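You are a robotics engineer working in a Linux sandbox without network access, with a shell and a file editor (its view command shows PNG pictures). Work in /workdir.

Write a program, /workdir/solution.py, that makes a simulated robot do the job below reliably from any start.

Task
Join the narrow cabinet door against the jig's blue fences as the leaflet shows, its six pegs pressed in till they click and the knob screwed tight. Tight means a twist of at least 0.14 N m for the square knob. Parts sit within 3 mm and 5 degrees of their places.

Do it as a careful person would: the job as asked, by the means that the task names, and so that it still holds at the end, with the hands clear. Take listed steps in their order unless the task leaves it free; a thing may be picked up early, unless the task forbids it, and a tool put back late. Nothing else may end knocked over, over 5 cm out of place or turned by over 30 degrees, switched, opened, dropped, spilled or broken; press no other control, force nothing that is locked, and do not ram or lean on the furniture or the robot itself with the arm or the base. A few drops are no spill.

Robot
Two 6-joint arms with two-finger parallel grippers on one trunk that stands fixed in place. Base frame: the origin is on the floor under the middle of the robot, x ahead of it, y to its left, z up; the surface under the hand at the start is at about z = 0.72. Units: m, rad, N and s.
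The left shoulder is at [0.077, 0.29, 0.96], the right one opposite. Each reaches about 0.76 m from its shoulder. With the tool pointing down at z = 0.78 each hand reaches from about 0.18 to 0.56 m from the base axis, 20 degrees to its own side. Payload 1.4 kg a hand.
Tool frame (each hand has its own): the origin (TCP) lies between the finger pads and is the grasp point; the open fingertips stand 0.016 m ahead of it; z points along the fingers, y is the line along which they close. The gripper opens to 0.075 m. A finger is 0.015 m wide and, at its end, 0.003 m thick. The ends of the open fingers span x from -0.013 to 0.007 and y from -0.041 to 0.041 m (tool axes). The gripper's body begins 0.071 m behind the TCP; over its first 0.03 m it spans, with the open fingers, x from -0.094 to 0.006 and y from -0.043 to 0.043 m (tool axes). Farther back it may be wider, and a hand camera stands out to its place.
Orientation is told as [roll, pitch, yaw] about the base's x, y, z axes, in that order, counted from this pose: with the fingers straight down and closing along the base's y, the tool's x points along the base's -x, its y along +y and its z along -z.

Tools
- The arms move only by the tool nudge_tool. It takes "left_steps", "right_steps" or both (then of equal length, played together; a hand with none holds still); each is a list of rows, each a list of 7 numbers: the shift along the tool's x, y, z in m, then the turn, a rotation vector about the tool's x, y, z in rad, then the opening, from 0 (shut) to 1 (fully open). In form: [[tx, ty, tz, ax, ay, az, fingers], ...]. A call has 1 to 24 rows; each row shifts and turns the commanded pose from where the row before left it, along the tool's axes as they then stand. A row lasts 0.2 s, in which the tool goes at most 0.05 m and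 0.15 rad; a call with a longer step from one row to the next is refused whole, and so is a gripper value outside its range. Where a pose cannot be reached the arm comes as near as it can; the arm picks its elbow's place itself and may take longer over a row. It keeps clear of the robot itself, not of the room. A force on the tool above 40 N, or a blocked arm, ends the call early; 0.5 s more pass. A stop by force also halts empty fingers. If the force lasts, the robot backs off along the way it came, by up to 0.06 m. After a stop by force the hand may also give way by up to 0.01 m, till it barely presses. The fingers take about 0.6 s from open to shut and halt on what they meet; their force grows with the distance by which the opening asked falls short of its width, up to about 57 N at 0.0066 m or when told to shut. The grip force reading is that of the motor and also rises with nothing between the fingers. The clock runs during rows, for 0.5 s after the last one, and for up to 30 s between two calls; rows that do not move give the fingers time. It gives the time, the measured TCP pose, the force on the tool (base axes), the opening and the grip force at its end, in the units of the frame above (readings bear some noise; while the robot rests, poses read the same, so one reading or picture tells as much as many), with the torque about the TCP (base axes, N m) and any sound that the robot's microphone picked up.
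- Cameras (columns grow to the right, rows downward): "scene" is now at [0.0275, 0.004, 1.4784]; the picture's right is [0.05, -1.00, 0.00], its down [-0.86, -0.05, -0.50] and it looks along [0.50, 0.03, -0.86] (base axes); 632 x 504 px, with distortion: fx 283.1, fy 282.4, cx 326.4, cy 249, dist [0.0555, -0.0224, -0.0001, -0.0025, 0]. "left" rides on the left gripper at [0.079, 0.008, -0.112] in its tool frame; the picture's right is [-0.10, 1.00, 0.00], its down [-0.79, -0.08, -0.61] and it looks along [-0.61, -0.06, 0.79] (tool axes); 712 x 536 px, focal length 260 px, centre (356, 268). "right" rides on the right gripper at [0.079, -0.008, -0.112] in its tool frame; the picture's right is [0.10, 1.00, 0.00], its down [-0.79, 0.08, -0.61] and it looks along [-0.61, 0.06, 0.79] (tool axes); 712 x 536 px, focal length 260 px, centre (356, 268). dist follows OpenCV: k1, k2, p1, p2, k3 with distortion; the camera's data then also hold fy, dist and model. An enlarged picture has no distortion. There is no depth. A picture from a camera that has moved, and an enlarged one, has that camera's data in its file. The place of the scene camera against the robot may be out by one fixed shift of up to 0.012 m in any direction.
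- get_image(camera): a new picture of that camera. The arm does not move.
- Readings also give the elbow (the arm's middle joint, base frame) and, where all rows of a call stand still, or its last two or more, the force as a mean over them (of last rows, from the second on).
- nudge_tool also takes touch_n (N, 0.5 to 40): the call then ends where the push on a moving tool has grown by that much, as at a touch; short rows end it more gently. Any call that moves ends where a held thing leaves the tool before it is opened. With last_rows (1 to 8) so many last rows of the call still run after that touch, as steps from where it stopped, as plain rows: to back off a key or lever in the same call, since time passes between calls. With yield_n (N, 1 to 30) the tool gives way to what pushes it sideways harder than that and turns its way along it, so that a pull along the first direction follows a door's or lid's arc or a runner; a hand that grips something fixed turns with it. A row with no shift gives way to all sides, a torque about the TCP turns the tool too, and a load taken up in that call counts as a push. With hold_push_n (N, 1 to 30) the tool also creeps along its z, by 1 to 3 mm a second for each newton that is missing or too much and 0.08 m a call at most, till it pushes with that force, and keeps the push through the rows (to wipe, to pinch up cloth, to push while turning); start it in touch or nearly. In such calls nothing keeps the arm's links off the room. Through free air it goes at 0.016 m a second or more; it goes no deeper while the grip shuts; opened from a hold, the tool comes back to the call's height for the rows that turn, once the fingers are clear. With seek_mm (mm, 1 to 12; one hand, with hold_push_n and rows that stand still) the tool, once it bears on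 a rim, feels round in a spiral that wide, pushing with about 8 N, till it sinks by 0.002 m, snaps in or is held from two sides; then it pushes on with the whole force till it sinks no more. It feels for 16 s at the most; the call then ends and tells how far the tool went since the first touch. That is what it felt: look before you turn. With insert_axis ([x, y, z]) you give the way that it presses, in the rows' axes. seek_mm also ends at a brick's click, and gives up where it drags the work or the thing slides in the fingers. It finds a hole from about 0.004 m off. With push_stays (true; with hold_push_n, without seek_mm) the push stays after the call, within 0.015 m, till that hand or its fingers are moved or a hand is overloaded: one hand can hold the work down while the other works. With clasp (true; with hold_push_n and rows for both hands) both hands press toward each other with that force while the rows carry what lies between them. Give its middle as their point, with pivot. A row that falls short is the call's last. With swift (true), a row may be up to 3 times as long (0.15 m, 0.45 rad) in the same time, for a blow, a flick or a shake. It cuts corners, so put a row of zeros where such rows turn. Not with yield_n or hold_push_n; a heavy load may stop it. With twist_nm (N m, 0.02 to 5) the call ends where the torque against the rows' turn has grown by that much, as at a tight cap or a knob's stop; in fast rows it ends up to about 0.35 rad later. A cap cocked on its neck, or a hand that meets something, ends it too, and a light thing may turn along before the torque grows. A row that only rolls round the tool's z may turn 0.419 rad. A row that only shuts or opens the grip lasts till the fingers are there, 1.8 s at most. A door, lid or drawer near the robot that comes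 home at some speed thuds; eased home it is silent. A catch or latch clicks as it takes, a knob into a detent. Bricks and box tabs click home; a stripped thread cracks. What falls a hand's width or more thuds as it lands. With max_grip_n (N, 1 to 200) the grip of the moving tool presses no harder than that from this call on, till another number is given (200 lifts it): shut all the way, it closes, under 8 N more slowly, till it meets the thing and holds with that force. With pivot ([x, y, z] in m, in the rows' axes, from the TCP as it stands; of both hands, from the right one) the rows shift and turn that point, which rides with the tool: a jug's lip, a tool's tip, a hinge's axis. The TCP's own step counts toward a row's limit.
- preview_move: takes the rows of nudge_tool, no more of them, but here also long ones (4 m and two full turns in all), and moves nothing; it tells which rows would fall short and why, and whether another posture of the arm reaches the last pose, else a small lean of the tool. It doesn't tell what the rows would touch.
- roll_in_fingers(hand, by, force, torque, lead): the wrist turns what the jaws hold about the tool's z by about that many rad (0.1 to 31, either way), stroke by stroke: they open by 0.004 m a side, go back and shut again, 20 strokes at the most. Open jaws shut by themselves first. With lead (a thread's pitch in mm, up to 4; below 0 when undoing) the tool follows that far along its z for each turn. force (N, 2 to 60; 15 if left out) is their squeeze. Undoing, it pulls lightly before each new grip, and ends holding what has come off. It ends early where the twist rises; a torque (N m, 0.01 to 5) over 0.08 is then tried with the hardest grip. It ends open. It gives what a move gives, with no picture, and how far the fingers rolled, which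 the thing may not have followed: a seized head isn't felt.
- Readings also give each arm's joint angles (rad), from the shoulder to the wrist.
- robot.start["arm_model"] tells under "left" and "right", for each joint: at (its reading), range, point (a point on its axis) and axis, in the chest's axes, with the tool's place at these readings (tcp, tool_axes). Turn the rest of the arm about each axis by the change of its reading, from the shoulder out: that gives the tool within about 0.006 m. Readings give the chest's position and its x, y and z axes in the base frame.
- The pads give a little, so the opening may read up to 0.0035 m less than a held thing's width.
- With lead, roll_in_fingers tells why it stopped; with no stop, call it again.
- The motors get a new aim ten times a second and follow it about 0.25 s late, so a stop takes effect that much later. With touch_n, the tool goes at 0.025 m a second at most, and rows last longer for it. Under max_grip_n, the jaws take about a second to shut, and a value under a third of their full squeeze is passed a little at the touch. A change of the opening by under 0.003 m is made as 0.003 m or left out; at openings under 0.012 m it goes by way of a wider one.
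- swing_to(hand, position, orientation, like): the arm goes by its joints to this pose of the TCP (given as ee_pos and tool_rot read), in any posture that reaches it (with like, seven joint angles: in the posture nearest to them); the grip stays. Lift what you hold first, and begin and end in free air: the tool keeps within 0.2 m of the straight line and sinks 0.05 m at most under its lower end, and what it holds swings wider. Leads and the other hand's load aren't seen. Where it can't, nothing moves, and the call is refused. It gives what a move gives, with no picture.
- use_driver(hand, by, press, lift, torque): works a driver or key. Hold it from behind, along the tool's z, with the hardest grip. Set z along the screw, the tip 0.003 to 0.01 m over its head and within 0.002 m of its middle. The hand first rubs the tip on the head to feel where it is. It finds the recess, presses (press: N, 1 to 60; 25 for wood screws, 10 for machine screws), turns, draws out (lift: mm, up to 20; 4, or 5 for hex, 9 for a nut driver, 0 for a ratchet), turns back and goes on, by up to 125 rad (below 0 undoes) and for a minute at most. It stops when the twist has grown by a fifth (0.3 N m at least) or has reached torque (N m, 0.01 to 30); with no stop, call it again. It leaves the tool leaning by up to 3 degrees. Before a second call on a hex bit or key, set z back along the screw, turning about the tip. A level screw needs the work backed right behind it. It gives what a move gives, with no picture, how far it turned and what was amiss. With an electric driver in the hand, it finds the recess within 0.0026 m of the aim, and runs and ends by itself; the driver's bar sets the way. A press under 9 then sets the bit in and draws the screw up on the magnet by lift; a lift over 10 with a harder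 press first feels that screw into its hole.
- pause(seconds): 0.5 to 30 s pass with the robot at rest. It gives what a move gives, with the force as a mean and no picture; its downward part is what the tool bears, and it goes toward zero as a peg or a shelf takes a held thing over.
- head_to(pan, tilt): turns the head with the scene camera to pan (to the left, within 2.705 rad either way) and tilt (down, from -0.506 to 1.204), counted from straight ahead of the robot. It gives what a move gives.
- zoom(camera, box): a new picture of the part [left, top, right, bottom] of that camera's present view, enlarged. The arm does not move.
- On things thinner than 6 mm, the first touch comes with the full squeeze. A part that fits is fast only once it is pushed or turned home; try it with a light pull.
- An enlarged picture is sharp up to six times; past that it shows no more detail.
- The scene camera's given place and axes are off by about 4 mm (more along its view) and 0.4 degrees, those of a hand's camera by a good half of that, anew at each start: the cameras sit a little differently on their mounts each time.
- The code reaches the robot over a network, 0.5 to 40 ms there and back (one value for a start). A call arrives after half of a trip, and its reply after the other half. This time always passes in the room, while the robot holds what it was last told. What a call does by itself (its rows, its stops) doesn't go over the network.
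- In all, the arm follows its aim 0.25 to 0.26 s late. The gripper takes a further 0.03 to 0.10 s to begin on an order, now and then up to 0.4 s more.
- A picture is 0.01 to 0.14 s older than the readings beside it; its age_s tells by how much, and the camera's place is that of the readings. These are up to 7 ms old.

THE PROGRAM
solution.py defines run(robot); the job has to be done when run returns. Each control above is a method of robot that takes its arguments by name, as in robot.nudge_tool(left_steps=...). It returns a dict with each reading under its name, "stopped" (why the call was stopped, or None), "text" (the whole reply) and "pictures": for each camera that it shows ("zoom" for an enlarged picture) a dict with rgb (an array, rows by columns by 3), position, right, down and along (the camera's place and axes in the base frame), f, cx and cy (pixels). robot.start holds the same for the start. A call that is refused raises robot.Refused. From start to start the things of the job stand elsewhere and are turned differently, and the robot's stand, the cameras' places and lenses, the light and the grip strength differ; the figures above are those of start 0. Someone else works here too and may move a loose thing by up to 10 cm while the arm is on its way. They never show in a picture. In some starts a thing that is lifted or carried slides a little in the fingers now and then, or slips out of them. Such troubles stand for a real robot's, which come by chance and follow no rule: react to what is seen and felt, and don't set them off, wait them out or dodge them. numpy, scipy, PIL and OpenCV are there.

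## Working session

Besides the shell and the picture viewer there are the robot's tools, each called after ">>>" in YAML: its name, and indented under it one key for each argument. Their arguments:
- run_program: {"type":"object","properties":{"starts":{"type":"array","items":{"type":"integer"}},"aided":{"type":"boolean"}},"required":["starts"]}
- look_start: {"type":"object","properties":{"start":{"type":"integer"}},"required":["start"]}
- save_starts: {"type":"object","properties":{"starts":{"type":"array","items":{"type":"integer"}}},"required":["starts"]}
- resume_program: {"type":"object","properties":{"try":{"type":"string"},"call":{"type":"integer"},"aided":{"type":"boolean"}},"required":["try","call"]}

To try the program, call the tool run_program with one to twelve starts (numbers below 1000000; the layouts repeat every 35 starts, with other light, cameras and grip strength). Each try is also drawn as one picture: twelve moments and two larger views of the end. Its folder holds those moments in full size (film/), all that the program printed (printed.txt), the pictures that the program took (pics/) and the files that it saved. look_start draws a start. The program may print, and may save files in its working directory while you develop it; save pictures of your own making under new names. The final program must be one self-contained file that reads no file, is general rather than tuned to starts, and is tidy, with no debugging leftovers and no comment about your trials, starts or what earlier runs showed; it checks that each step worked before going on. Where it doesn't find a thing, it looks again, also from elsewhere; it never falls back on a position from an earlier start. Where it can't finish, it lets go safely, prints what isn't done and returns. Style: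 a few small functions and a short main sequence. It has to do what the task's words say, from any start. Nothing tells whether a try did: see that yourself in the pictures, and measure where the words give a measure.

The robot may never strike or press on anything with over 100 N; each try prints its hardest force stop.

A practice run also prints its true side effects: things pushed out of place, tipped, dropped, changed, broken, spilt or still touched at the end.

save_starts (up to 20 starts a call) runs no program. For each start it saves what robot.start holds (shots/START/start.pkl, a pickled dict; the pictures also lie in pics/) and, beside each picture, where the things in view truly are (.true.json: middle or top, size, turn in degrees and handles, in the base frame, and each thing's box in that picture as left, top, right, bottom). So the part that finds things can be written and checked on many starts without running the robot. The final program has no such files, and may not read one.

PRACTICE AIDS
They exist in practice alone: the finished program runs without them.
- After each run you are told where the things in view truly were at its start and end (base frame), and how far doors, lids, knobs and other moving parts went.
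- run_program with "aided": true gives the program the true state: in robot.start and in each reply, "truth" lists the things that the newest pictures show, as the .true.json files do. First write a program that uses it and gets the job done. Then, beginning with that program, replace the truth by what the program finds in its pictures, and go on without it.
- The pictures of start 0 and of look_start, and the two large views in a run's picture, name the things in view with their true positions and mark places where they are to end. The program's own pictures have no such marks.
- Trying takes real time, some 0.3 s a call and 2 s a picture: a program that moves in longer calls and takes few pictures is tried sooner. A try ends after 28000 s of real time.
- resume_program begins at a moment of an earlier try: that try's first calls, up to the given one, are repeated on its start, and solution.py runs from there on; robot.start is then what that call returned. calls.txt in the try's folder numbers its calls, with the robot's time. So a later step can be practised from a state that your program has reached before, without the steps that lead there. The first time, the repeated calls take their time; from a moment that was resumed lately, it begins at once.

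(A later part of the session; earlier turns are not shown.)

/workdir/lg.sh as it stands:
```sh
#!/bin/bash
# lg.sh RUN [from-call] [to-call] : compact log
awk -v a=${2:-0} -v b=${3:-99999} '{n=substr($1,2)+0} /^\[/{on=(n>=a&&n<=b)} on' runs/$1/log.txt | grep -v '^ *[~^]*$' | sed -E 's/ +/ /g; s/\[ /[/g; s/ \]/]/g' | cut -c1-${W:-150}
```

>>> run_program:
  starts: [0,4,6,8]

```text
start 0: the program ran to its end; ended at 279 s after 211 calls; force stops 0; side effects: none; picture: runs/021_start0/film.png
truly, at the start (base frame, m): door stile middle [0.411, 0.11, 0.729], turned -90.0 degrees; door stile middle [0.344, 0.085, 0.729], turned 87.0 degrees; door rail middle [0.398, 0.464, 0.729], turned -99.0 degrees; door rail middle [0.378, 0.33, 0.729], turned -107.0 degrees; knob rail middle [0.51, 0.411, 0.735], turned 42.0 degrees; raised panel middle [0.399, -0.322, 0.729], turned -159.0 degrees; raised panel middle [0.452, -0.163, 0.729], turned -57.0 degrees; walnut peg middle [0.573, -0.091, 0.727], turned 126.0 degrees; walnut peg middle [0.55, -0.18, 0.737], turned -90.0 degrees; walnut peg middle [0.497, -0.301, 0.727], turned 64.0 degrees; walnut peg middle [0.61, -0.093, 0.727], turned -129.0 degrees; walnut peg middle [0.6, -0.18, 0.737], turned -90.0 degrees; walnut peg middle [0.6, -0.226, 0.737], turned -90.0 degrees; square knob middle [0.665, 0.387, 0.732], turned 21.0 degrees; peg holder middle [0.575, -0.18, 0.729], turned -90.0 degrees
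truly, at the end (base frame, m): door stile middle [0.604, 0.109, 0.741], turned -90.0 degrees; door stile middle [0.592, 0.103, 0.76], turned -90.0 degrees; door rail middle [0.398, 0.464, 0.729], turned -99.0 degrees; door rail middle [0.378, 0.33, 0.729], turned -107.0 degrees; knob rail middle [0.51, 0.411, 0.735], turned 42.0 degrees; raised panel middle [0.399, -0.322, 0.729], turned -159.0 degrees; raised panel middle [0.452, -0.163, 0.729], turned -57.0 degrees; walnut peg middle [0.573, -0.091, 0.727], turned 126.0 degrees; walnut peg middle [0.55, -0.18, 0.737], turned -90.0 degrees; walnut peg middle [0.497, -0.301, 0.727], turned 64.0 degrees; walnut peg middle [0.61, -0.093, 0.727], turned -129.0 degrees; walnut peg middle [0.6, -0.226, 0.737], turned -90.0 degrees; square knob middle [0.665, 0.387, 0.732], turned 21.0 degrees; leaflet middle [0.777, 0.078, 0.853], turned -93.0 degrees; peg holder middle [0.575, -0.18, 0.729], turned -90.0 degrees
FAILED Trouble('the hand met something on its way down')

start 4: the program ran to its end; ended at 259 s after 227 calls; force stops 0; side effects: none; picture: runs/021_start4/film.png
truly, at the start (base frame, m): door stile middle [0.381, 0.097, 0.729], turned -92.0 degrees; door stile middle [0.297, 0.119, 0.729], turned 94.0 degrees; door rail middle [0.355, 0.435, 0.729], turned -38.0 degrees; door rail middle [0.452, 0.331, 0.729], turned 85.0 degrees; knob rail middle [0.506, 0.425, 0.735], turned -120.0 degrees; raised panel middle [0.37, -0.171, 0.729], turned -174.0 degrees; raised panel middle [0.419, -0.326, 0.729], turned -16.0 degrees; walnut peg middle [0.358, -0.107, 0.727], turned 104.0 degrees; walnut peg middle [0.457, -0.156, 0.727], turned 156.0 degrees; walnut peg middle [0.536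, -0.283, 0.727], turned 123.0 degrees; walnut peg middle [0.578, -0.09, 0.727], turned -68.0 degrees; walnut peg middle [0.676, -0.283, 0.727], turned -155.0 degrees; square knob middle [0.601, 0.332, 0.732], turned -133.0 degrees; small teal t-shirt middle [0.487, -0.611, 0.746], its own corners (two of the hem, then the upper outer ends) [[0.505, -0.619, 0.721], [0.471, -0.56, 0.721], [0.449, -0.524, 0.725], [0.553, -0.684, 0.721]], the middle of its top edge [0.487, -0.496, 0.721], 24% lying open
truly, at the end (base frame, m): door stile middle [0.381, 0.097, 0.729], turned -92.0 degrees; door stile middle [0.554, 0.109, 0.741], turned -90.0 degrees; door rail middle [0.483, 0.255, 0.741], turned -89.0 degrees; door rail middle [0.453, 0.33, 0.729], turned 85.0 degrees; knob rail middle [0.506, 0.425, 0.735], turned -120.0 degrees; raised panel middle [0.37, -0.171, 0.729], turned -174.0 degrees; raised panel middle [0.419, -0.326, 0.729], turned -16.0 degrees; walnut peg middle [0.358, -0.107, 0.727], turned 104.0 degrees; walnut peg middle [0.457, -0.156, 0.727], turned 156.0 degrees; walnut peg middle [0.536, -0.283, 0.727], turned 123.0 degrees; walnut peg middle [0.622, -0.232, 0.727], turned -41.0 degrees; walnut peg middle [0.676, -0.283, 0.727], turned -155.0 degrees; square knob middle [0.601, 0.332, 0.732], turned -133.0 degrees; small teal t-shirt middle [0.487, -0.611, 0.746], its own corners (two of the hem, then the upper outer ends) [[0.505, -0.619, 0.721], [0.471, -0.56, 0.721], [0.449, -0.524, 0.725], [0.553, -0.684, 0.721]], the middle of its top edge [0.487, -0.496, 0.721], 24% lying open
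FAILED Trouble('no rail is in reach')

start 6: the program ran to its end; ended at 350 s after 303 calls; force stops 0; side effects: none; picture: runs/021_start6/film.png
truly, at the start (base frame, m): door stile middle [0.419, 0.061, 0.729], turned -89.0 degrees; door stile middle [0.346, 0.106, 0.729], turned 86.0 degrees; door rail middle [0.353, 0.329, 0.729], turned 120.0 degrees; door rail middle [0.519, 0.296, 0.729], turned 100.0 degrees; knob rail middle [0.625, 0.394, 0.735], turned 82.0 degrees; raised panel middle [0.346, -0.168, 0.729], turned 86.0 degrees; raised panel middle [0.426, -0.34, 0.729], turned -12.0 degrees; walnut peg middle [0.504, -0.131, 0.727], turned 105.0 degrees; walnut peg middle [0.495, -0.19, 0.727], turned 148.0 degrees; walnut peg middle [0.513, -0.301, 0.727], turned 128.0 degrees; walnut peg middle [0.564, -0.14, 0.727], turned 53.0 degrees; walnut peg middle [0.651, -0.207, 0.727], turned 46.0 degrees; square knob middle [0.607, 0.328, 0.732], turned -86.0 degrees; peg holder middle [0.575, -0.23, 0.729], turned -90.0 degrees
truly, at the end (base frame, m): door stile middle [0.604, 0.06, 0.741], turned -90.0 degrees; door stile middle [0.346, 0.106, 0.729], turned 86.0 degrees; door rail middle [0.56, 0.205, 0.741], turned 90.0 degrees; door rail middle [0.56, 0.06, 0.741], turned 90.0 degrees; knob rail middle [0.625, 0.394, 0.735], turned 82.0 degrees; raised panel middle [0.561, 0.133, 0.741], turned 90.0 degrees; raised panel middle [0.426, -0.34, 0.729], turned -12.0 degrees; walnut peg middle [0.513, -0.301, 0.727], turned 128.0 degrees; walnut peg middle [0.651, -0.207, 0.727], turned 46.0 degrees; walnut peg middle [0.633, -0.315, 0.727], turned 140.0 degrees; square knob middle [0.607, 0.328, 0.732], turned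 -86.0 degrees
FAILED Trouble('no rail is in reach')

start 8: the program ran to its end; ended at 361 s after 301 calls; force stops 0; side effects: cd rail0 is still touched; picture: runs/021_start8/film.png
truly, at the start (base frame, m): door stile middle [0.368, 0.089, 0.729], turned -88.0 degrees; door stile middle [0.283, 0.072, 0.729], turned 91.0 degrees; door rail middle [0.287, 0.383, 0.729], turned 21.0 degrees; door rail middle [0.38, 0.435, 0.729], turned -172.0 degrees; knob rail middle [0.495, 0.38, 0.735], turned 104.0 degrees; raised panel middle [0.302, -0.227, 0.729], turned -76.0 degrees; raised panel middle [0.423, -0.176, 0.729], turned -87.0 degrees; walnut peg middle [0.492, -0.127, 0.737], turned -85.0 degrees; walnut peg middle [0.495, -0.173, 0.737], turned -85.0 degrees; walnut peg middle [0.493, -0.323, 0.727], turned -22.0 degrees; walnut peg middle [0.666, -0.141, 0.727], turned -164.0 degrees; walnut peg middle [0.593, -0.236, 0.727], turned -89.0 degrees; walnut peg middle [0.633, -0.328, 0.727], turned -11.0 degrees; square knob middle [0.616, 0.434, 0.732], turned -109.0 degrees; peg holder middle [0.52, -0.171, 0.729], turned -85.0 degrees; leaflet middle [0.749, 0.126, 0.853], turned -86.0 degrees
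truly, at the end (base frame, m): door stile middle [0.554, 0.109, 0.741], turned -90.0 degrees; door stile middle [0.283, 0.072, 0.729], turned 91.0 degrees; door rail middle [0.479, 0.244, 0.761], turned -90.0 degrees; door rail middle [0.484, 0.255, 0.741], turned 91.0 degrees; knob rail middle [0.495, 0.38, 0.735], turned 104.0 degrees; raised panel middle [0.302, -0.227, 0.729], turned -76.0 degrees; raised panel middle [0.423, -0.176, 0.729], turned -87.0 degrees; walnut peg middle [0.495, -0.173, 0.737], turned -85.0 degrees; walnut peg middle [0.493, -0.323, 0.727], turned -22.0 degrees; walnut peg middle [0.666, -0.141, 0.727], turned -164.0 degrees; walnut peg middle [0.593, -0.236, 0.727], turned -89.0 degrees; walnut peg middle [0.633, -0.328, 0.727], turned -11.0 degrees; square knob middle [0.616, 0.434, 0.732], turned -109.0 degrees; leaflet middle [0.749, 0.126, 0.853], turned -86.0 degrees; peg holder middle [0.52, -0.171, 0.729], turned -85.0 degrees; small teal t-shirt middle [0.487, -0.611, 0.746], its own corners (two of the hem, then the upper outer ends) [[0.505, -0.619, 0.721], [0.471, -0.56, 0.721], [0.449, -0.524, 0.725], [0.553, -0.684, 0.721]], the middle of its top edge [0.487, -0.496, 0.721], 24% lying open
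FAILED Trouble('the hand met something on its way down')
```

```bash
cd /workdir; for s in 0 4 6 8; do echo == $s; grep -E 'TROUBLE|JOINED' runs/021_start$s/log.txt | cut -c1-170; done; W=210 ./lg.sh 021_start0 55 125
```

```text
== 0
[134] TROUBLE slide_home < join < attempt Trouble('the stile does not go home')
[143] TROUBLE first_grip < fetch < join < attempt Trouble('no stile is in reach')
[162] TROUBLE travel < put_down < join < attempt Trouble('the hand was stopped on its way')
[195] TROUBLE find_again < join < attempt Trouble('the stile is not where it was')
[211] TROUBLE lower < pick < fetch < join < attempt Trouble('the hand met something on its way down')
    attempt(b,join,slot); log('JOINED',slot.kind,time.time()-t0)
== 4
[76] JOINED stile 106.496
[170] TROUBLE slide_home < join < attempt Trouble('the rail does not go home')
[195] TROUBLE lower < put_down < join < attempt Trouble('the hand met something on its way down')
[213] TROUBLE first_grip < fetch < join < attempt Trouble('no rail is in reach')
[220] TROUBLE first_grip < fetch < join < attempt Trouble('no rail is in reach')
[227] TROUBLE first_grip < fetch < join < attempt Trouble('no rail is in reach')
    attempt(b,join,slot); log('JOINED',slot.kind,time.time()-t0)
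== 6
[85] JOINED stile 103.480
[134] JOINED rail 155.475
[174] JOINED panel 203.317
[262] TROUBLE slide_home < join < attempt Trouble('the rail does not go home')
[271] TROUBLE first_grip < fetch < join < attempt Trouble('no rail is in reach')
[278] TROUBLE first_grip < fetch < join < attempt Trouble('no rail is in reach')
[294] TROUBLE check_hold < pick < fetch < join < attempt Trouble('the rail is not in the fingers')
[303] TROUBLE first_grip < fetch < join < attempt Trouble('no rail is in reach')
    attempt(b,join,slot); log('JOINED',slot.kind,time.time()-t0)
== 8
[74] JOINED stile 90.768
[168] TROUBLE slide_home < join < attempt Trouble('the rail does not go home')
[192] TROUBLE lower < put_down < join < attempt Trouble('the hand met something on its way down')
[229] TROUBLE lower < put_down < join < attempt Trouble('the hand met something on its way down')
[264] TROUBLE lower < put_down < join < attempt Trouble('the hand met something on its way down')
[301] TROUBLE lower < put_down < join < attempt Trouble('the hand met something on its way down')
    attempt(b,join,slot); log('JOINED',slot.kind,time.time()-t0)
[55] shift [1.7 -0.7 2.7] err [1. -0.7 0.6] dq [-0. -4. -3.] q3 1.71 [1.7 -0.8 -0.2]
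[56] shift [-1. 0.7 -0.6] err [-2.3 0.8 -1.7] dq [-0. -1. 4.] q3 1.72 [1.8 -1. -0.5]
[57] shift [2.3 -0.8 -3.3] err [-0.9 0.3 -1.6] dq [-0. 15. -15.] q3 1.71 [-1.4 -0.2 0.5]
[59] shift [3. -0. 0.] err [-2.7 0.4 -0.5] dq [-2. 7. -11.] q3 1.57 [-7.5 1. 5.6]
[59] pushed [-0.7 0.2 -2.3 0.5 1.6 -0.] [-7.5 1. 5.6]
[61] o15 look left 0.87 arm [0.1 0.2 -0.6 0.1 -0. -0.1] stile 0.98 [-0.1 -0.2 0.2]
[61] offset stile -0.860 -4.634 0.002
[65] o16 look right 0.73 arm [-0.9 3.8 0.4 0. 0.2 -0.1] stile 0.90 [3.1 1.4 -0.6]
[67] shift [0.2 0.7 -1.1] err [-0.3 -0.2 1.1] dq [1. 4. -4.] q3 1.26 [-0.5 -0.4 1.3]
[68] shift [0.3 0.2 -6.1] err [-0.3 -0.2 0.3] dq [0. 18. -12.] q3 1.25 [-2.2 -0.9 0.3]
[69] o17 look right 0.73 arm [-0.3 -0.7 -0.1 -0.1 0.1 0.] stile 0.95 [-1.1 1. 0.1]
[69] nudge stile right 3.451 5.377
[73] o18 look right 0.73 arm [0.2 0. 0.5 0.1 0. 0.] stile 0.91 [1.7 -1.7 -0.3]
[73] offset stile 2.754 -0.529 -0.780
[77] o19 look left 0.87 arm [-0.7 -1.8 0.9 -0. 0. -0.2] stile 0.98 [-3.8 -1.8 0.9]
[79] shift [2.2 -0.5 2.3] err [0.5 -0.7 0.9] dq [-1. -2. -5.] q3 1.64 [0.3 -0.3 -0.7]
[80] shift [-0.5 0.7 -0.9] err [-0.7 0.4 -1.] dq [-1. 1. 1.] q3 1.64 [-0.9 0.1 0.5]
[81] shift [0.7 -0.4 -4.] err [-1.6 0.7 -1.3] dq [0. 14. -10.] q3 1.64 [-2. 1.4 0.9]
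[83] shift [3.1 -0. 0.] err [-3.2 0.4 -0.9] dq [-2. 7. -12.] q3 1.59 [-2.1 -0.6 3.9]
[83] pushed [-1.2 0.8 -2.7 0.5 1.2 0.2] [-2.1 -0.6 3.9]
[85] o20 look left 0.88 arm [0.6 0.9 -0.7 0.1 0.1 0.] stile 0.97 [0.1 -0.7 -0.2]
[85] offset stile -0.949 -3.103 -0.091
[89] o21 look right 0.66 arm [0. 1.9 0.7 0. 0.2 -0.1] stile 0.92 [3.4 1.8 -0.6]
[91] shift [0.3 0.8 -0.2] err [1.6 2.1 1.9] dq [1. 2. -3.] q3 1.24 [0. 0.3 0.2]
[92] shift [-1.6 -2.1 -1.9] err [-0.5 -0.7 -0.8] dq [-2. -1. 7.] q3 1.25 [1. 1.7 -1.1]
[93] shift [0.5 0.7 -4.2] err [-0.2 0.7 0.6] dq [1. 14. -11.] q3 1.24 [-2.8 0.1 -0.3]
[94] o22 look right 0.71 arm [-0.3 -1.3 -0. -0.1 0. 0.] stile 0.95 [-1.3 0.8 0.2]
[94] nudge stile right 1.666 4.916
[98] o23 look right 0.70 arm [0.3 -0.5 0.7 0.1 -0.1 -0.2] stile 0.91 [1.6 -1.9 -0.3]
[98] offset stile 2.767 -0.690 -0.805
[102] o24 look left 0.85 arm [-0.3 -1.7 0.5 0. 0.1 -0.2] stile 0.98 [-3.2 -1.4 0.8]
[104] shift [2.7 -0.5 1.8] err [0.5 0.1 -0.] dq [-1. 1. -8.] q3 1.63 [-2.4 1.3 1.3]
[105] shift [-0.5 -0.1 -5.] err [0.9 -0.6 0.7] dq [1. 13. -6.] q3 1.62 [-1.8 1.4 0.7]
[107] shift [2.9 -0. 0.] err [-2.9 0.2 -0.7] dq [-2. 6. -11.] q3 1.59 [-4.3 -0.1 3.5]
[107] pushed [-0.9 -0.5 -1.7 0.2 1.1 -0.] [-4.3 -0.1 3.5]
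[109] o25 look left 0.88 arm [0.2 0.9 -0.6 0. -0. 0.1] stile 0.97 [-0.7 -0.7 -0.1]
[109] offset stile -1.058 -2.782 -0.104
[113] o26 look right 0.73 arm [-0.3 1. 0.9 -0. 0. -0.] stile 0.92 [3.6 1.7 -0.6]
[115] shift [0.3 1. 2.1] err [-0.9 0.2 -1.5] dq [1. -4. 1.] q3 1.25 [-0.9 -0.5 -0.5]
[116] shift [0.9 -0.2 1.5] err [-0.5 -1.4 0.4] dq [-1. -2. -1.] q3 1.26 [2.4 1.5 -0.7]
[117] shift [0.5 1.4 -5.4] err [-0.1 0.4 -0.] dq [2. 18. -14.] q3 1.24 [0. -0.1 0.9]
[118] o27 look right 0.71 arm [-0.3 0. -0.7 -0.1 0. 0.] stile 0.95 [-1.4 0.4 0.2]
[118] nudge stile right 1.788 3.746
[122] o28 look right 0.71 arm [0.4 -1.2 0.4 0.1 -0. -0.1] stile 0.91 [1.6 -1. -0.3]
[122] offset stile 2.688 0.257 -0.772
```

```bash
cd /workdir && ls && wc -l src/*.py
```

```text
build.py
dev.py
dims.py
dims2.py
dump.py
ed.py
exp
kin.py
layouts.pkl
lg.sh
lib0.py
mk_layouts.py
mont.py
pics
runs
shots
sim.py
sim2.sh
solution.py
src
start0
t2.py
t_edge.py
t_f2.py
t_f3.py
t_find.py
t_fine.py
t_fine2.py
t_fine3.py
t_fine4.py
t_fing.py
t_fing2.py
t_fing3.py
t_ik.py
t_ik2.py
t_m.py
t_model.py
t_panel.py
t_peg.py
t_rec.py
t_views.py
tmp
why.py
   84 src/00_head.py
  115 src/10_shapes.py
  184 src/20_fit.py
  219 src/30_find.py
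  244 src/40_arm.py
  191 src/50_bench.py
  255 src/60_carry.py
  139 src/70_frame.py
  103 src/80_pegs.py
   23 src/89_work.py
 1557 total
```

```bash
cd /workdir && cat src/00_head.py src/10_shapes.py src/20_fit.py
```

```text
"""Join the narrow cabinet door on its jig: frame, six pegs, knob.

The head camera finds the things; the hand cameras, matched against edge models of the things, tell where the
soft arms truly are.  Lengths are in m and angles in rad, except in the shapes, which are given in mm.
"""
import functools
import itertools
from collections import Counter, namedtuple

import cv2
import numpy as np
from scipy.spatial import ConvexHull
from scipy.spatial.transform import Rotation

TABLE = 0.72
BOARD = TABLE + 0.012
DOOR_TOP = BOARD + 0.019
UP = np.array([0.0, 0.0, 1.0])
FINGERS_DOWN = np.diag([-1.0, 1.0, -1.0])
RANDOM = np.random.default_rng(0)
DEG = np.pi / 180


class Trouble(Exception):
    """A step did not work out."""


# ---------------------------------------------------------------- poses

def turn(vector):
    """The matrix of a rotation vector; like the other functions here, it takes one or many."""
    vector = np.asarray(vector, float)
    return Rotation.from_rotvec(vector.reshape(-1, 3)).as_matrix().reshape(*vector.shape, 3)


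def pose(place=(0, 0, 0), axes=np.eye(3)):
    T = np.zeros((*np.broadcast_shapes(np.shape(place)[:-1], np.shape(axes)[:-2]), 4, 4))
    T[..., :3, :3], T[..., :3, 3], T[..., 3, 3] = axes, place, 1
    return T


def flat(x, y, z=0.0, yaw=0.0):
    return pose((x, y, z), turn((0, 0, yaw)))


def inverse(T):
    return np.linalg.inv(T)


def apply(T, points):
    origin = T[:3, 3] if T.ndim == 2 else T[..., None, :3, 3]
    return np.asarray(points, float) @ T[..., :3, :3].swapaxes(-1, -2) + origin


def shifted(T, by):
    return pose(T[..., :3, 3] + by, T[..., :3, :3])


def twisted(T, twist):
    """T shifted by twist[:3] and turned about its own origin by twist[3:], both in the outer axes."""
    return pose(T[..., :3, 3] + twist[..., :3], turn(twist[..., 3:]) @ T[..., :3, :3])


def twist_to(start, end):
    change = end[..., :3, :3] @ start[..., :3, :3].swapaxes(-1, -2)
    vector = Rotation.from_matrix(change.reshape(-1, 3, 3)).as_rotvec().reshape(change.shape[:-1])
    return np.concatenate([end[..., :3, 3] - start[..., :3, 3], vector], -1)


def heading(T):
    return np.arctan2(T[..., 1, 0], T[..., 0, 0])


def wrap(angle, period=2 * np.pi):
    return (angle + period / 2) % period - period / 2


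def norm(v):
    return np.linalg.norm(v, axis=-1)


def tool_axes(yaw, tilt, lean=0.0):
    """Fingers down, then pointed ahead by tilt (the camera sinks), leant sideways and turned to yaw."""
    return turn((0, 0, yaw)) @ turn((lean, 0, 0)) @ turn((0, -tilt, 0)) @ FINGERS_DOWN

# ---------------------------------------------------------------- shapes

def box(x0, x1, y0, y1, z0, z1):
    return np.array(list(itertools.product((x0, x1), (y0, y1), (z0, z1))), float)


def slab(half_x, half_y, z0, z1):
    return box(-half_x, half_x, -half_y, half_y, z0, z1)


def ring(radius, z, x=0.0, y=0.0, corners=16):
    a = np.linspace(0, 2 * np.pi, corners + 1)
    return np.c_[x + radius * np.cos(a), y + radius * np.sin(a), np.full(len(a), z)]


def lathe(*profile):
    return np.vstack([ring(radius, z, corners=20)[1:] for radius, z in profile])


class Shape:
    """Convex solids and lines drawn on them, with points along every edge that a picture may show."""

    def __init__(self, solids, lines=(), holes=(), step=2.0, floor=-np.inf):
        self.planes, self.holes, edges = [], np.reshape(holes, (-1, 3)) / 1000, []
        for corners in solids:
            hull = ConvexHull(corners)
            self.planes.append(np.unique(hull.equations.round(5), axis=0) * (1, 1, 1, 0.001))
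            faces = hull.equations[:, :3]
            for i, k in itertools.product(range(len(faces)), range(3)):
                j = hull.neighbors[i, k]
                if j > i and faces[i] @ faces[j] < 0.9995:
                    edges.append((*corners[np.delete(hull.simplices[i], k)], faces[i], faces[j]))
        for line in [*lines, *(ring(3.3, z, x, y) for x, y, z in holes)]:
            edges += [(a, b, UP, -UP) for a, b in zip(line, line[1:])]
        samples = []
        for a, b, one, other in edges:
            count = max(1, round(norm(b - a) / step))
            samples += [((a + (b - a) * (k + 0.5) / count) / 1000, (b - a) / norm(b - a), one, other) for k in range(count)]
        samples = np.array(samples)
        self.skin = samples[np.unique((samples[:, 0] * 500 / step).round(), axis=0, return_index=True)[1], 0]
        self.points, self.tangents, self.one, self.other = samples[samples[:, 0, 2] > floor].transpose(1, 0, 2)
        self.gaps = step / 1000 / (np.arange(len(self.points)) * 0.618034 % 1 + 0.001)
        self.creases = (self.one * self.other).sum(1) < 0.85
        self.solids = [corners / 1000 for corners in solids]
        self.radius = norm(self.points).max()
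        corners = np.vstack([self.points, *self.solids])
        self.bounds = corners.min(0), corners.max(0)

    def outline(self, eye):
        """Which points lie on a crease or on the silhouette, seen from the eye."""
        rays = eye - self.points
        one, other = (rays * self.one).sum(1) > 0, (rays * self.other).sum(1) > 0
        return (one != other) | (self.creases & one)

    def hides(self, points, eye):
        hidden = np.zeros(len(points), bool)
        for planes in self.planes:
            near = points @ planes[:, :3].T + planes[:, 3] + 2e-4
            rise = planes[:, :3] @ eye + planes[:, 3] + 2e-4 - near
            t = -near / np.where(np.abs(rise) < 1e-12, 1e-12, rise)
            hidden |= np.where(rise < 0, t, 0).max(1).clip(0) < np.where(rise >= 0, t, 1).min(1).clip(max=1)
        return hidden

    def distance(self, points):
        """A lower bound on how far the points are from the shape; below zero inside."""
        return np.min([(points @ planes[:, :3].T + planes[:, 3]).max(-1) for planes in self.planes], 0)


RAIL_SOLIDS = [slab(23, 20, 0, 19), np.vstack([slab(41.5, 14, 6.2, 12.8), slab(45.2, 10.4, 7.6, 11.4)])]
RAIL_HOLES = [ring(3.3, 12.8, x) for x in (-35, 35)]
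LEANING = pose(axes=turn((0, 27 * DEG, 0)))
LEAFLET_LINES = [apply(LEANING, [(0, y, 10), (0, y, 271)]) for y in range(-200, 201, 100)] + [
    apply(LEANING, [(0, -200, z), (0, 200, z)]) for z in (10, 97, 184)]
SHAPES = {
    "leaflet": Shape([apply(LEANING, box(0, 1, -211, 211, 0, 297))], LEAFLET_LINES, step=8),
    "jig": Shape([box(-165, 20, -350, 24, 0, 12), box(0, 20, -350, 24, 12, 24.3), box(-165, 0, 0, 24, 12, 24.3)],
                 [ring(4, 24.3, x, y) for x, y in ((11, 13), (11, -165), (11, -335), (-144.5, 13))], step=4),
    "stile": Shape([slab(21, 165, 0, 19)], holes=[(-9, y, 19) for y in (-145, 0, 145)], step=3, floor=0),
    "rail": Shape(RAIL_SOLIDS, RAIL_HOLES, floor=0),
    "knob rail": Shape(RAIL_SOLIDS + [lathe((2, 19), (2, 30), (1.2, 31))], RAIL_HOLES, floor=0),
    "panel": Shape([slab(22.5, 52, 0, 9), np.vstack([slab(27, 52, 6.3, 12.7), slab(29, 50, 7.8, 11.3)]),
                    np.vstack([slab(19, 47.6, 12.7, 12.7), slab(11.6, 39.7, 18.7, 19)])], floor=0),
    "knob": Shape([slab(14.8, 14.8, 17, 24.8), lathe((10, 0), (10, 2), (5, 5)), lathe((4.5, 5), (4.5, 17))],
                  step=1.5),
    "holder": Shape([slab(45, 66, 0, 18)], holes=[(x, y, 18) for x in (-25, 25) for y in (-46, 0, 46)], step=3, floor=0),
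    "peg": Shape([lathe((7, -5), (7, 3.3), (6.2, 4.4), (3, 5)), lathe((1.7, -17), (3, -14.6), (3, -5))], step=1),
}


class Thing:
    def __init__(self, kind, T, shape=None):
        self.kind, self.pose, self.shape = kind, T, shape or SHAPES[kind]
        self.match = 0.0

    @property
    def place(self):
        return self.pose[:3, 3]


FINGER = Shape([np.vstack([box(-6, 6.5, -0.5, 3.8, 16.5, 16.5), box(-24, 7, -0.5, 7, -6, -6)]),
                np.vstack([box(-24, 7, -0.5, 7, -6, -6), box(-75, 8, -0.5, 30, -62, -62)])])
TIP_OUTLINE = np.array([(6.1, 43.3, -6), (5.5, 40.7, 14.6), (5.5, 39.6, 16), (5.5, 37.5, 14.9), (-5.2, 37.5, 14.5),
                        (-23.2, 37.5, -6)])
OPEN_TIPS = Shape([], [TIP_OUTLINE, TIP_OUTLINE * (1, -1, 1)], step=0.6)
TRUNK = Thing("trunk", np.eye(4), Shape([box(-100, 152, -500, 500, 900, 930)], step=100))
PALM = Shape([box(-96, 9, -62, 62, -200, -56)])


def gripper_things(tool, width):
    """The fingers and the palm, as things that hide others."""
    mirror = np.diag([1.0, -1, 1, 1])
    return [Thing("palm", tool, PALM)] + [Thing("finger", tool @ side @ pose((0, width / 2, 0)), FINGER)
                                          for side in (np.eye(4), mirror)]


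# ---------------------------------------------------------------- matching shapes to pictures

def facing_of(normals):
    return np.round(np.arctan2(normals[..., 1], normals[..., 0]) * 8 / np.pi).astype(int) % 8


def gradients(tone):
    """The slope of the colour that changes most, and for eight directions whether it faces about that way."""
    dx, dy = (cv2.Sobel(tone, cv2.CV_32F, *order) / 8 for order in ((1, 0), (0, 1)))
    channel = (dx ** 2 + dy ** 2).argmax(2)[..., None]
    dx, dy = (np.take_along_axis(d, channel, 2)[..., 0] for d in (dx, dy))
    angle = np.arctan2(dy, dx)
    return dx, dy, [np.abs(wrap(angle - k * np.pi / 8, np.pi)) < 0.36 for k in range(8)]


class Picture:
    def __init__(self, data):
        self.rgb, self.f, self.centre = data["rgb"], data["f"], np.array([data["cx"], data["cy"]])
        self.size = np.array(self.rgb.shape[1::-1])
        self.told = pose(data["position"],
                         Rotation.from_matrix(np.c_[data["right"], data["down"], data["along"]]).as_matrix())
        self.tone = cv2.GaussianBlur(np.log(self.rgb.astype(np.float32) + 40), (0, 0), 0.9)

    def distances(self):
        """For each of eight directions, how many pixels it is to the next edge that faces about that way."""
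        dx, dy, facing = gradients(self.tone)
        edges = cv2.Canny(np.int16(dx * 8000), np.int16(dy * 8000), 120, 240, L2gradient=True) > 0
        return np.array([cv2.distanceTransform(np.uint8(~(edges & way)), cv2.DIST_L2, 3) for way in facing])

    def pixels(self, camera, points):
        seen = apply(inverse(camera), points)
        return seen[..., :2] / seen[..., 2:].clip(0.005) * self.f + self.centre

    def within(self, pixels, margin=3):
        return ((pixels > margin) & (pixels < self.size - 1 - margin)).all(-1)

    def find_edges(self, pixels, normals, reach):
        """How far along its normal each pixel lies from the likeliest edge, and how strong that edge is."""
        steps = np.arange(-reach - 2.0, reach + 3)
        line = pixels[:, None] + normals[:, None] * steps[:, None]
        along = normals[:, None, ::-1] * (1, -1)
        profile = sum(cv2.remap(self.tone, (line + along * k).astype(np.float32), None, cv2.INTER_LINEAR,
                                borderMode=cv2.BORDER_REPLICATE) for k in (-1.5, 0, 1.5)) / 3
        slope = norm(profile[:, 2:] - profile[:, :-2]) / 2
        before, here, after = slope[:, :-2], slope[:, 1:-1], slope[:, 2:]
        merit = np.sqrt(here) * (here > before) * (here >= after) * np.exp(-0.8 * (steps[2:-2] / reach) ** 2)
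        best = np.arange(len(pixels)), merit.argmax(1)
        bend = np.minimum(before[best] - 2 * here[best] + after[best], -1e-9)
        return steps[2:-2][best[1]] + ((before[best] - after[best]) / bend / 2).clip(-1, 1), here[best] * (merit[best] > 0)


def spread(*sigmas):
    """A square root of a twist's covariance, without the directions that are fixed."""
    return np.diag(sigmas)[:, np.array(sigmas) > 0]


def sliding(shift, angle):
    return spread(shift, shift, 0, 0, 0, angle)


FIXED = np.zeros((6, 0))


class Fit:
    """Moves a camera and some things, each within its spread, till their edges lie on those in the pictures.

    The camera sits at `mount` on a carrier; `loose` pairs things with spreads; `cover` only hides edges.
    """

    def __init__(self, pictures, carrier, mount, doubt, loose, cover=()):
        self.pictures, self.mount, self.cover = pictures, mount, list(cover)
        self.things = [thing for thing, _ in loose]
        self.starts = [carrier] + [thing.pose for thing in self.things]
        self.roots = [doubt] + [root for _, root in loose]
        ends = np.cumsum([0] + [root.shape[1] for root in self.roots])
        self.spans = [slice(a, b) for a, b in zip(ends, ends[1:])]
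        self.guess = np.zeros(ends[-1])
        self.information = np.eye(ends[-1])
        self.matches, self.overall = [0.0] * len(self.things), 0.0

    def poses(self):
        return [twisted(T, root @ self.guess[span]) for T, root, span in zip(self.starts, self.roots, self.spans)]

    def visible(self):
        carrier, *poses = self.poses()
        eye = (carrier @ self.mount)[:3, 3]
        blockers = [(t.shape, T) for t, T in zip(self.things, poses)] + [(t.shape, t.pose) for t in self.cover]
        result = []
        for thing, T in zip(self.things, poses):
            chosen = np.flatnonzero(thing.shape.outline(apply(inverse(T), eye)))
            sight = (T[:3, 3] - eye) / norm(T[:3, 3] - eye)
            for shape, at in blockers:
                if norm(np.cross(at[:3, 3] - eye, sight)) < shape.radius + 2 * thing.shape.radius:
                    back = inverse(at)
                    chosen = chosen[~shape.hides(apply(back @ T, thing.shape.points[chosen]), apply(back, eye))]
            result.append(chosen)
        return result

    def project(self, picture, visible):
        """Pixels, normals, sizes of a mm in pixels, owners and derivatives by the guess of the edge points."""
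        carrier, *poses = self.poses()
        camera, parts = carrier @ self.mount, []
        for k, (thing, T, chosen) in enumerate(zip(self.things, poses, visible)):
            points = apply(T, thing.shape.points[chosen])
            seen = apply(inverse(camera), points)
            depth = seen[:, 2:].clip(0.005)
            by_place = (camera[:3, :2].T - (seen[:, :2] / depth)[..., None] * camera[:3, 2]) * (picture.f / depth)[..., None]
            tangents = np.einsum("nij,nj->ni", by_place, thing.shape.tangents[chosen] @ T[:3, :3].T)
            slope = np.zeros((len(points), 2, len(self.guess)))
            for index, origin, sign in ((0, carrier, -1), (k + 1, T, 1)):
                by_turn = np.cross((points - origin[:3, 3])[:, None], by_place)
                slope[..., self.spans[index]] = sign * np.concatenate([by_place, by_turn], 2) @ self.roots[index]
            pixels = picture.pixels(camera, points)
            keep = picture.within(pixels) & (seen[:, 2] > 0.02) & (norm(tangents) * thing.shape.gaps[chosen] > 3)
            normals = tangents[:, ::-1] * (1, -1) / norm(tangents).clip(1e-9)[:, None]
            parts.append([a[keep] for a in (pixels, normals, picture.f / depth[:, 0] / 1000, np.full(len(keep), k), slope)])
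        return [np.concatenate(column) for column in zip(*parts)]

    def search(self, tries=1000):
        """Annealed random search over the whole spread, in the first picture."""
        picture = self.pictures[0]
        pixels, normals, _, owner, slope = self.project(picture, self.visible())
        if len(pixels) < 10:
            return self
        share = np.bincount(owner)[owner] ** -0.5
        some = RANDOM.choice(len(pixels), min(300, len(pixels)), replace=False, p=share / share.sum())
        pixels, normals, slope = pixels[some], normals[some], slope[some]
        facing, distances = facing_of(normals), picture.distances
        across = np.einsum("ni,nik->nk", normals, slope)
        stiffness = across.T @ across / len(across)
        guesses = RANDOM.normal(size=(tries, len(self.guess))) * 1.3
        guesses[0] = self.guess
        for blur in np.geomspace(max(3.0, np.trace(stiffness) ** 0.5 / 2.5), 2, 9):
            moved = pixels + ((guesses - self.guess) @ slope.reshape(-1, len(self.guess)).T).reshape(tries, -1, 2)
            column, row = moved.clip(0, picture.size - 1).round().astype(int).transpose(2, 0, 1)
            closeness = np.exp(-0.5 * (distances[facing, row, column] / blur) ** 2).mean(1)
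            score = 70 * closeness - 0.5 * (guesses ** 2).sum(1)
            best = guesses[score.argmax()]
            odds = np.exp((score - score.max()) / 2.5)
            step = np.linalg.cholesky(np.linalg.inv(4 * np.eye(len(best)) + 1.5 * stiffness / blur ** 2))
            guesses = guesses[RANDOM.choice(tries, tries, p=odds / odds.sum())] + RANDOM.normal(size=guesses.shape) @ step.T
            guesses[0] = best
        self.guess = best
        return self

    def refine(self, reaches=(7, 5, 4, 3, 3)):
        """Robust least squares on the nearest edges; also tells how much of each thing lies on an edge."""
        for count, reach in enumerate(reaches):
            if count % 2 == 0:
                visible = self.visible()
            rows = []
            for picture in self.pictures:
                pixels, normals, scale, owner, slope = self.project(picture, visible)
                if len(pixels):
                    offset, strength = picture.find_edges(pixels, normals, reach)
                    rows.append((offset, strength, np.hypot(0.5, 0.15 * scale), owner, np.einsum("ni,nik->nk", normals, slope)))
            if not rows:
                return self
            offset, strength, noise, owner, slope = (np.concatenate(column) for column in zip(*rows))
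            trust = ((strength - 0.012) / 0.025).clip(0, 1)
            change = np.zeros_like(self.guess)
            for _ in range(4):
                miss = offset - slope @ change
                weight = trust / (noise ** 2 + miss ** 2 * (3 / reach) ** 2) / 6
                self.information = np.eye(len(change)) + slope.T @ (slope * weight[:, None])
                change = np.linalg.solve(self.information, slope.T @ (weight * offset) - self.guess)
            self.guess = self.guess + change
        on_edge = (strength > 0.018) & (np.abs(offset - slope @ change) < 2 * noise)
        self.matches = [on_edge[owner == k].sum() / max(20, (owner == k).sum()) for k in range(len(self.things))]
        self.overall = on_edge.sum() / max(60, len(on_edge))
        return self

    def keep(self):
        """Gives the things their fitted poses and returns the carrier's."""
        carrier, *poses = self.poses()
        for thing, T, match in zip(self.things, poses, self.matches):
            thing.pose, thing.match = T, match
        return carrier

    def kept(self):
        self.keep()
        return self.things[0]
```

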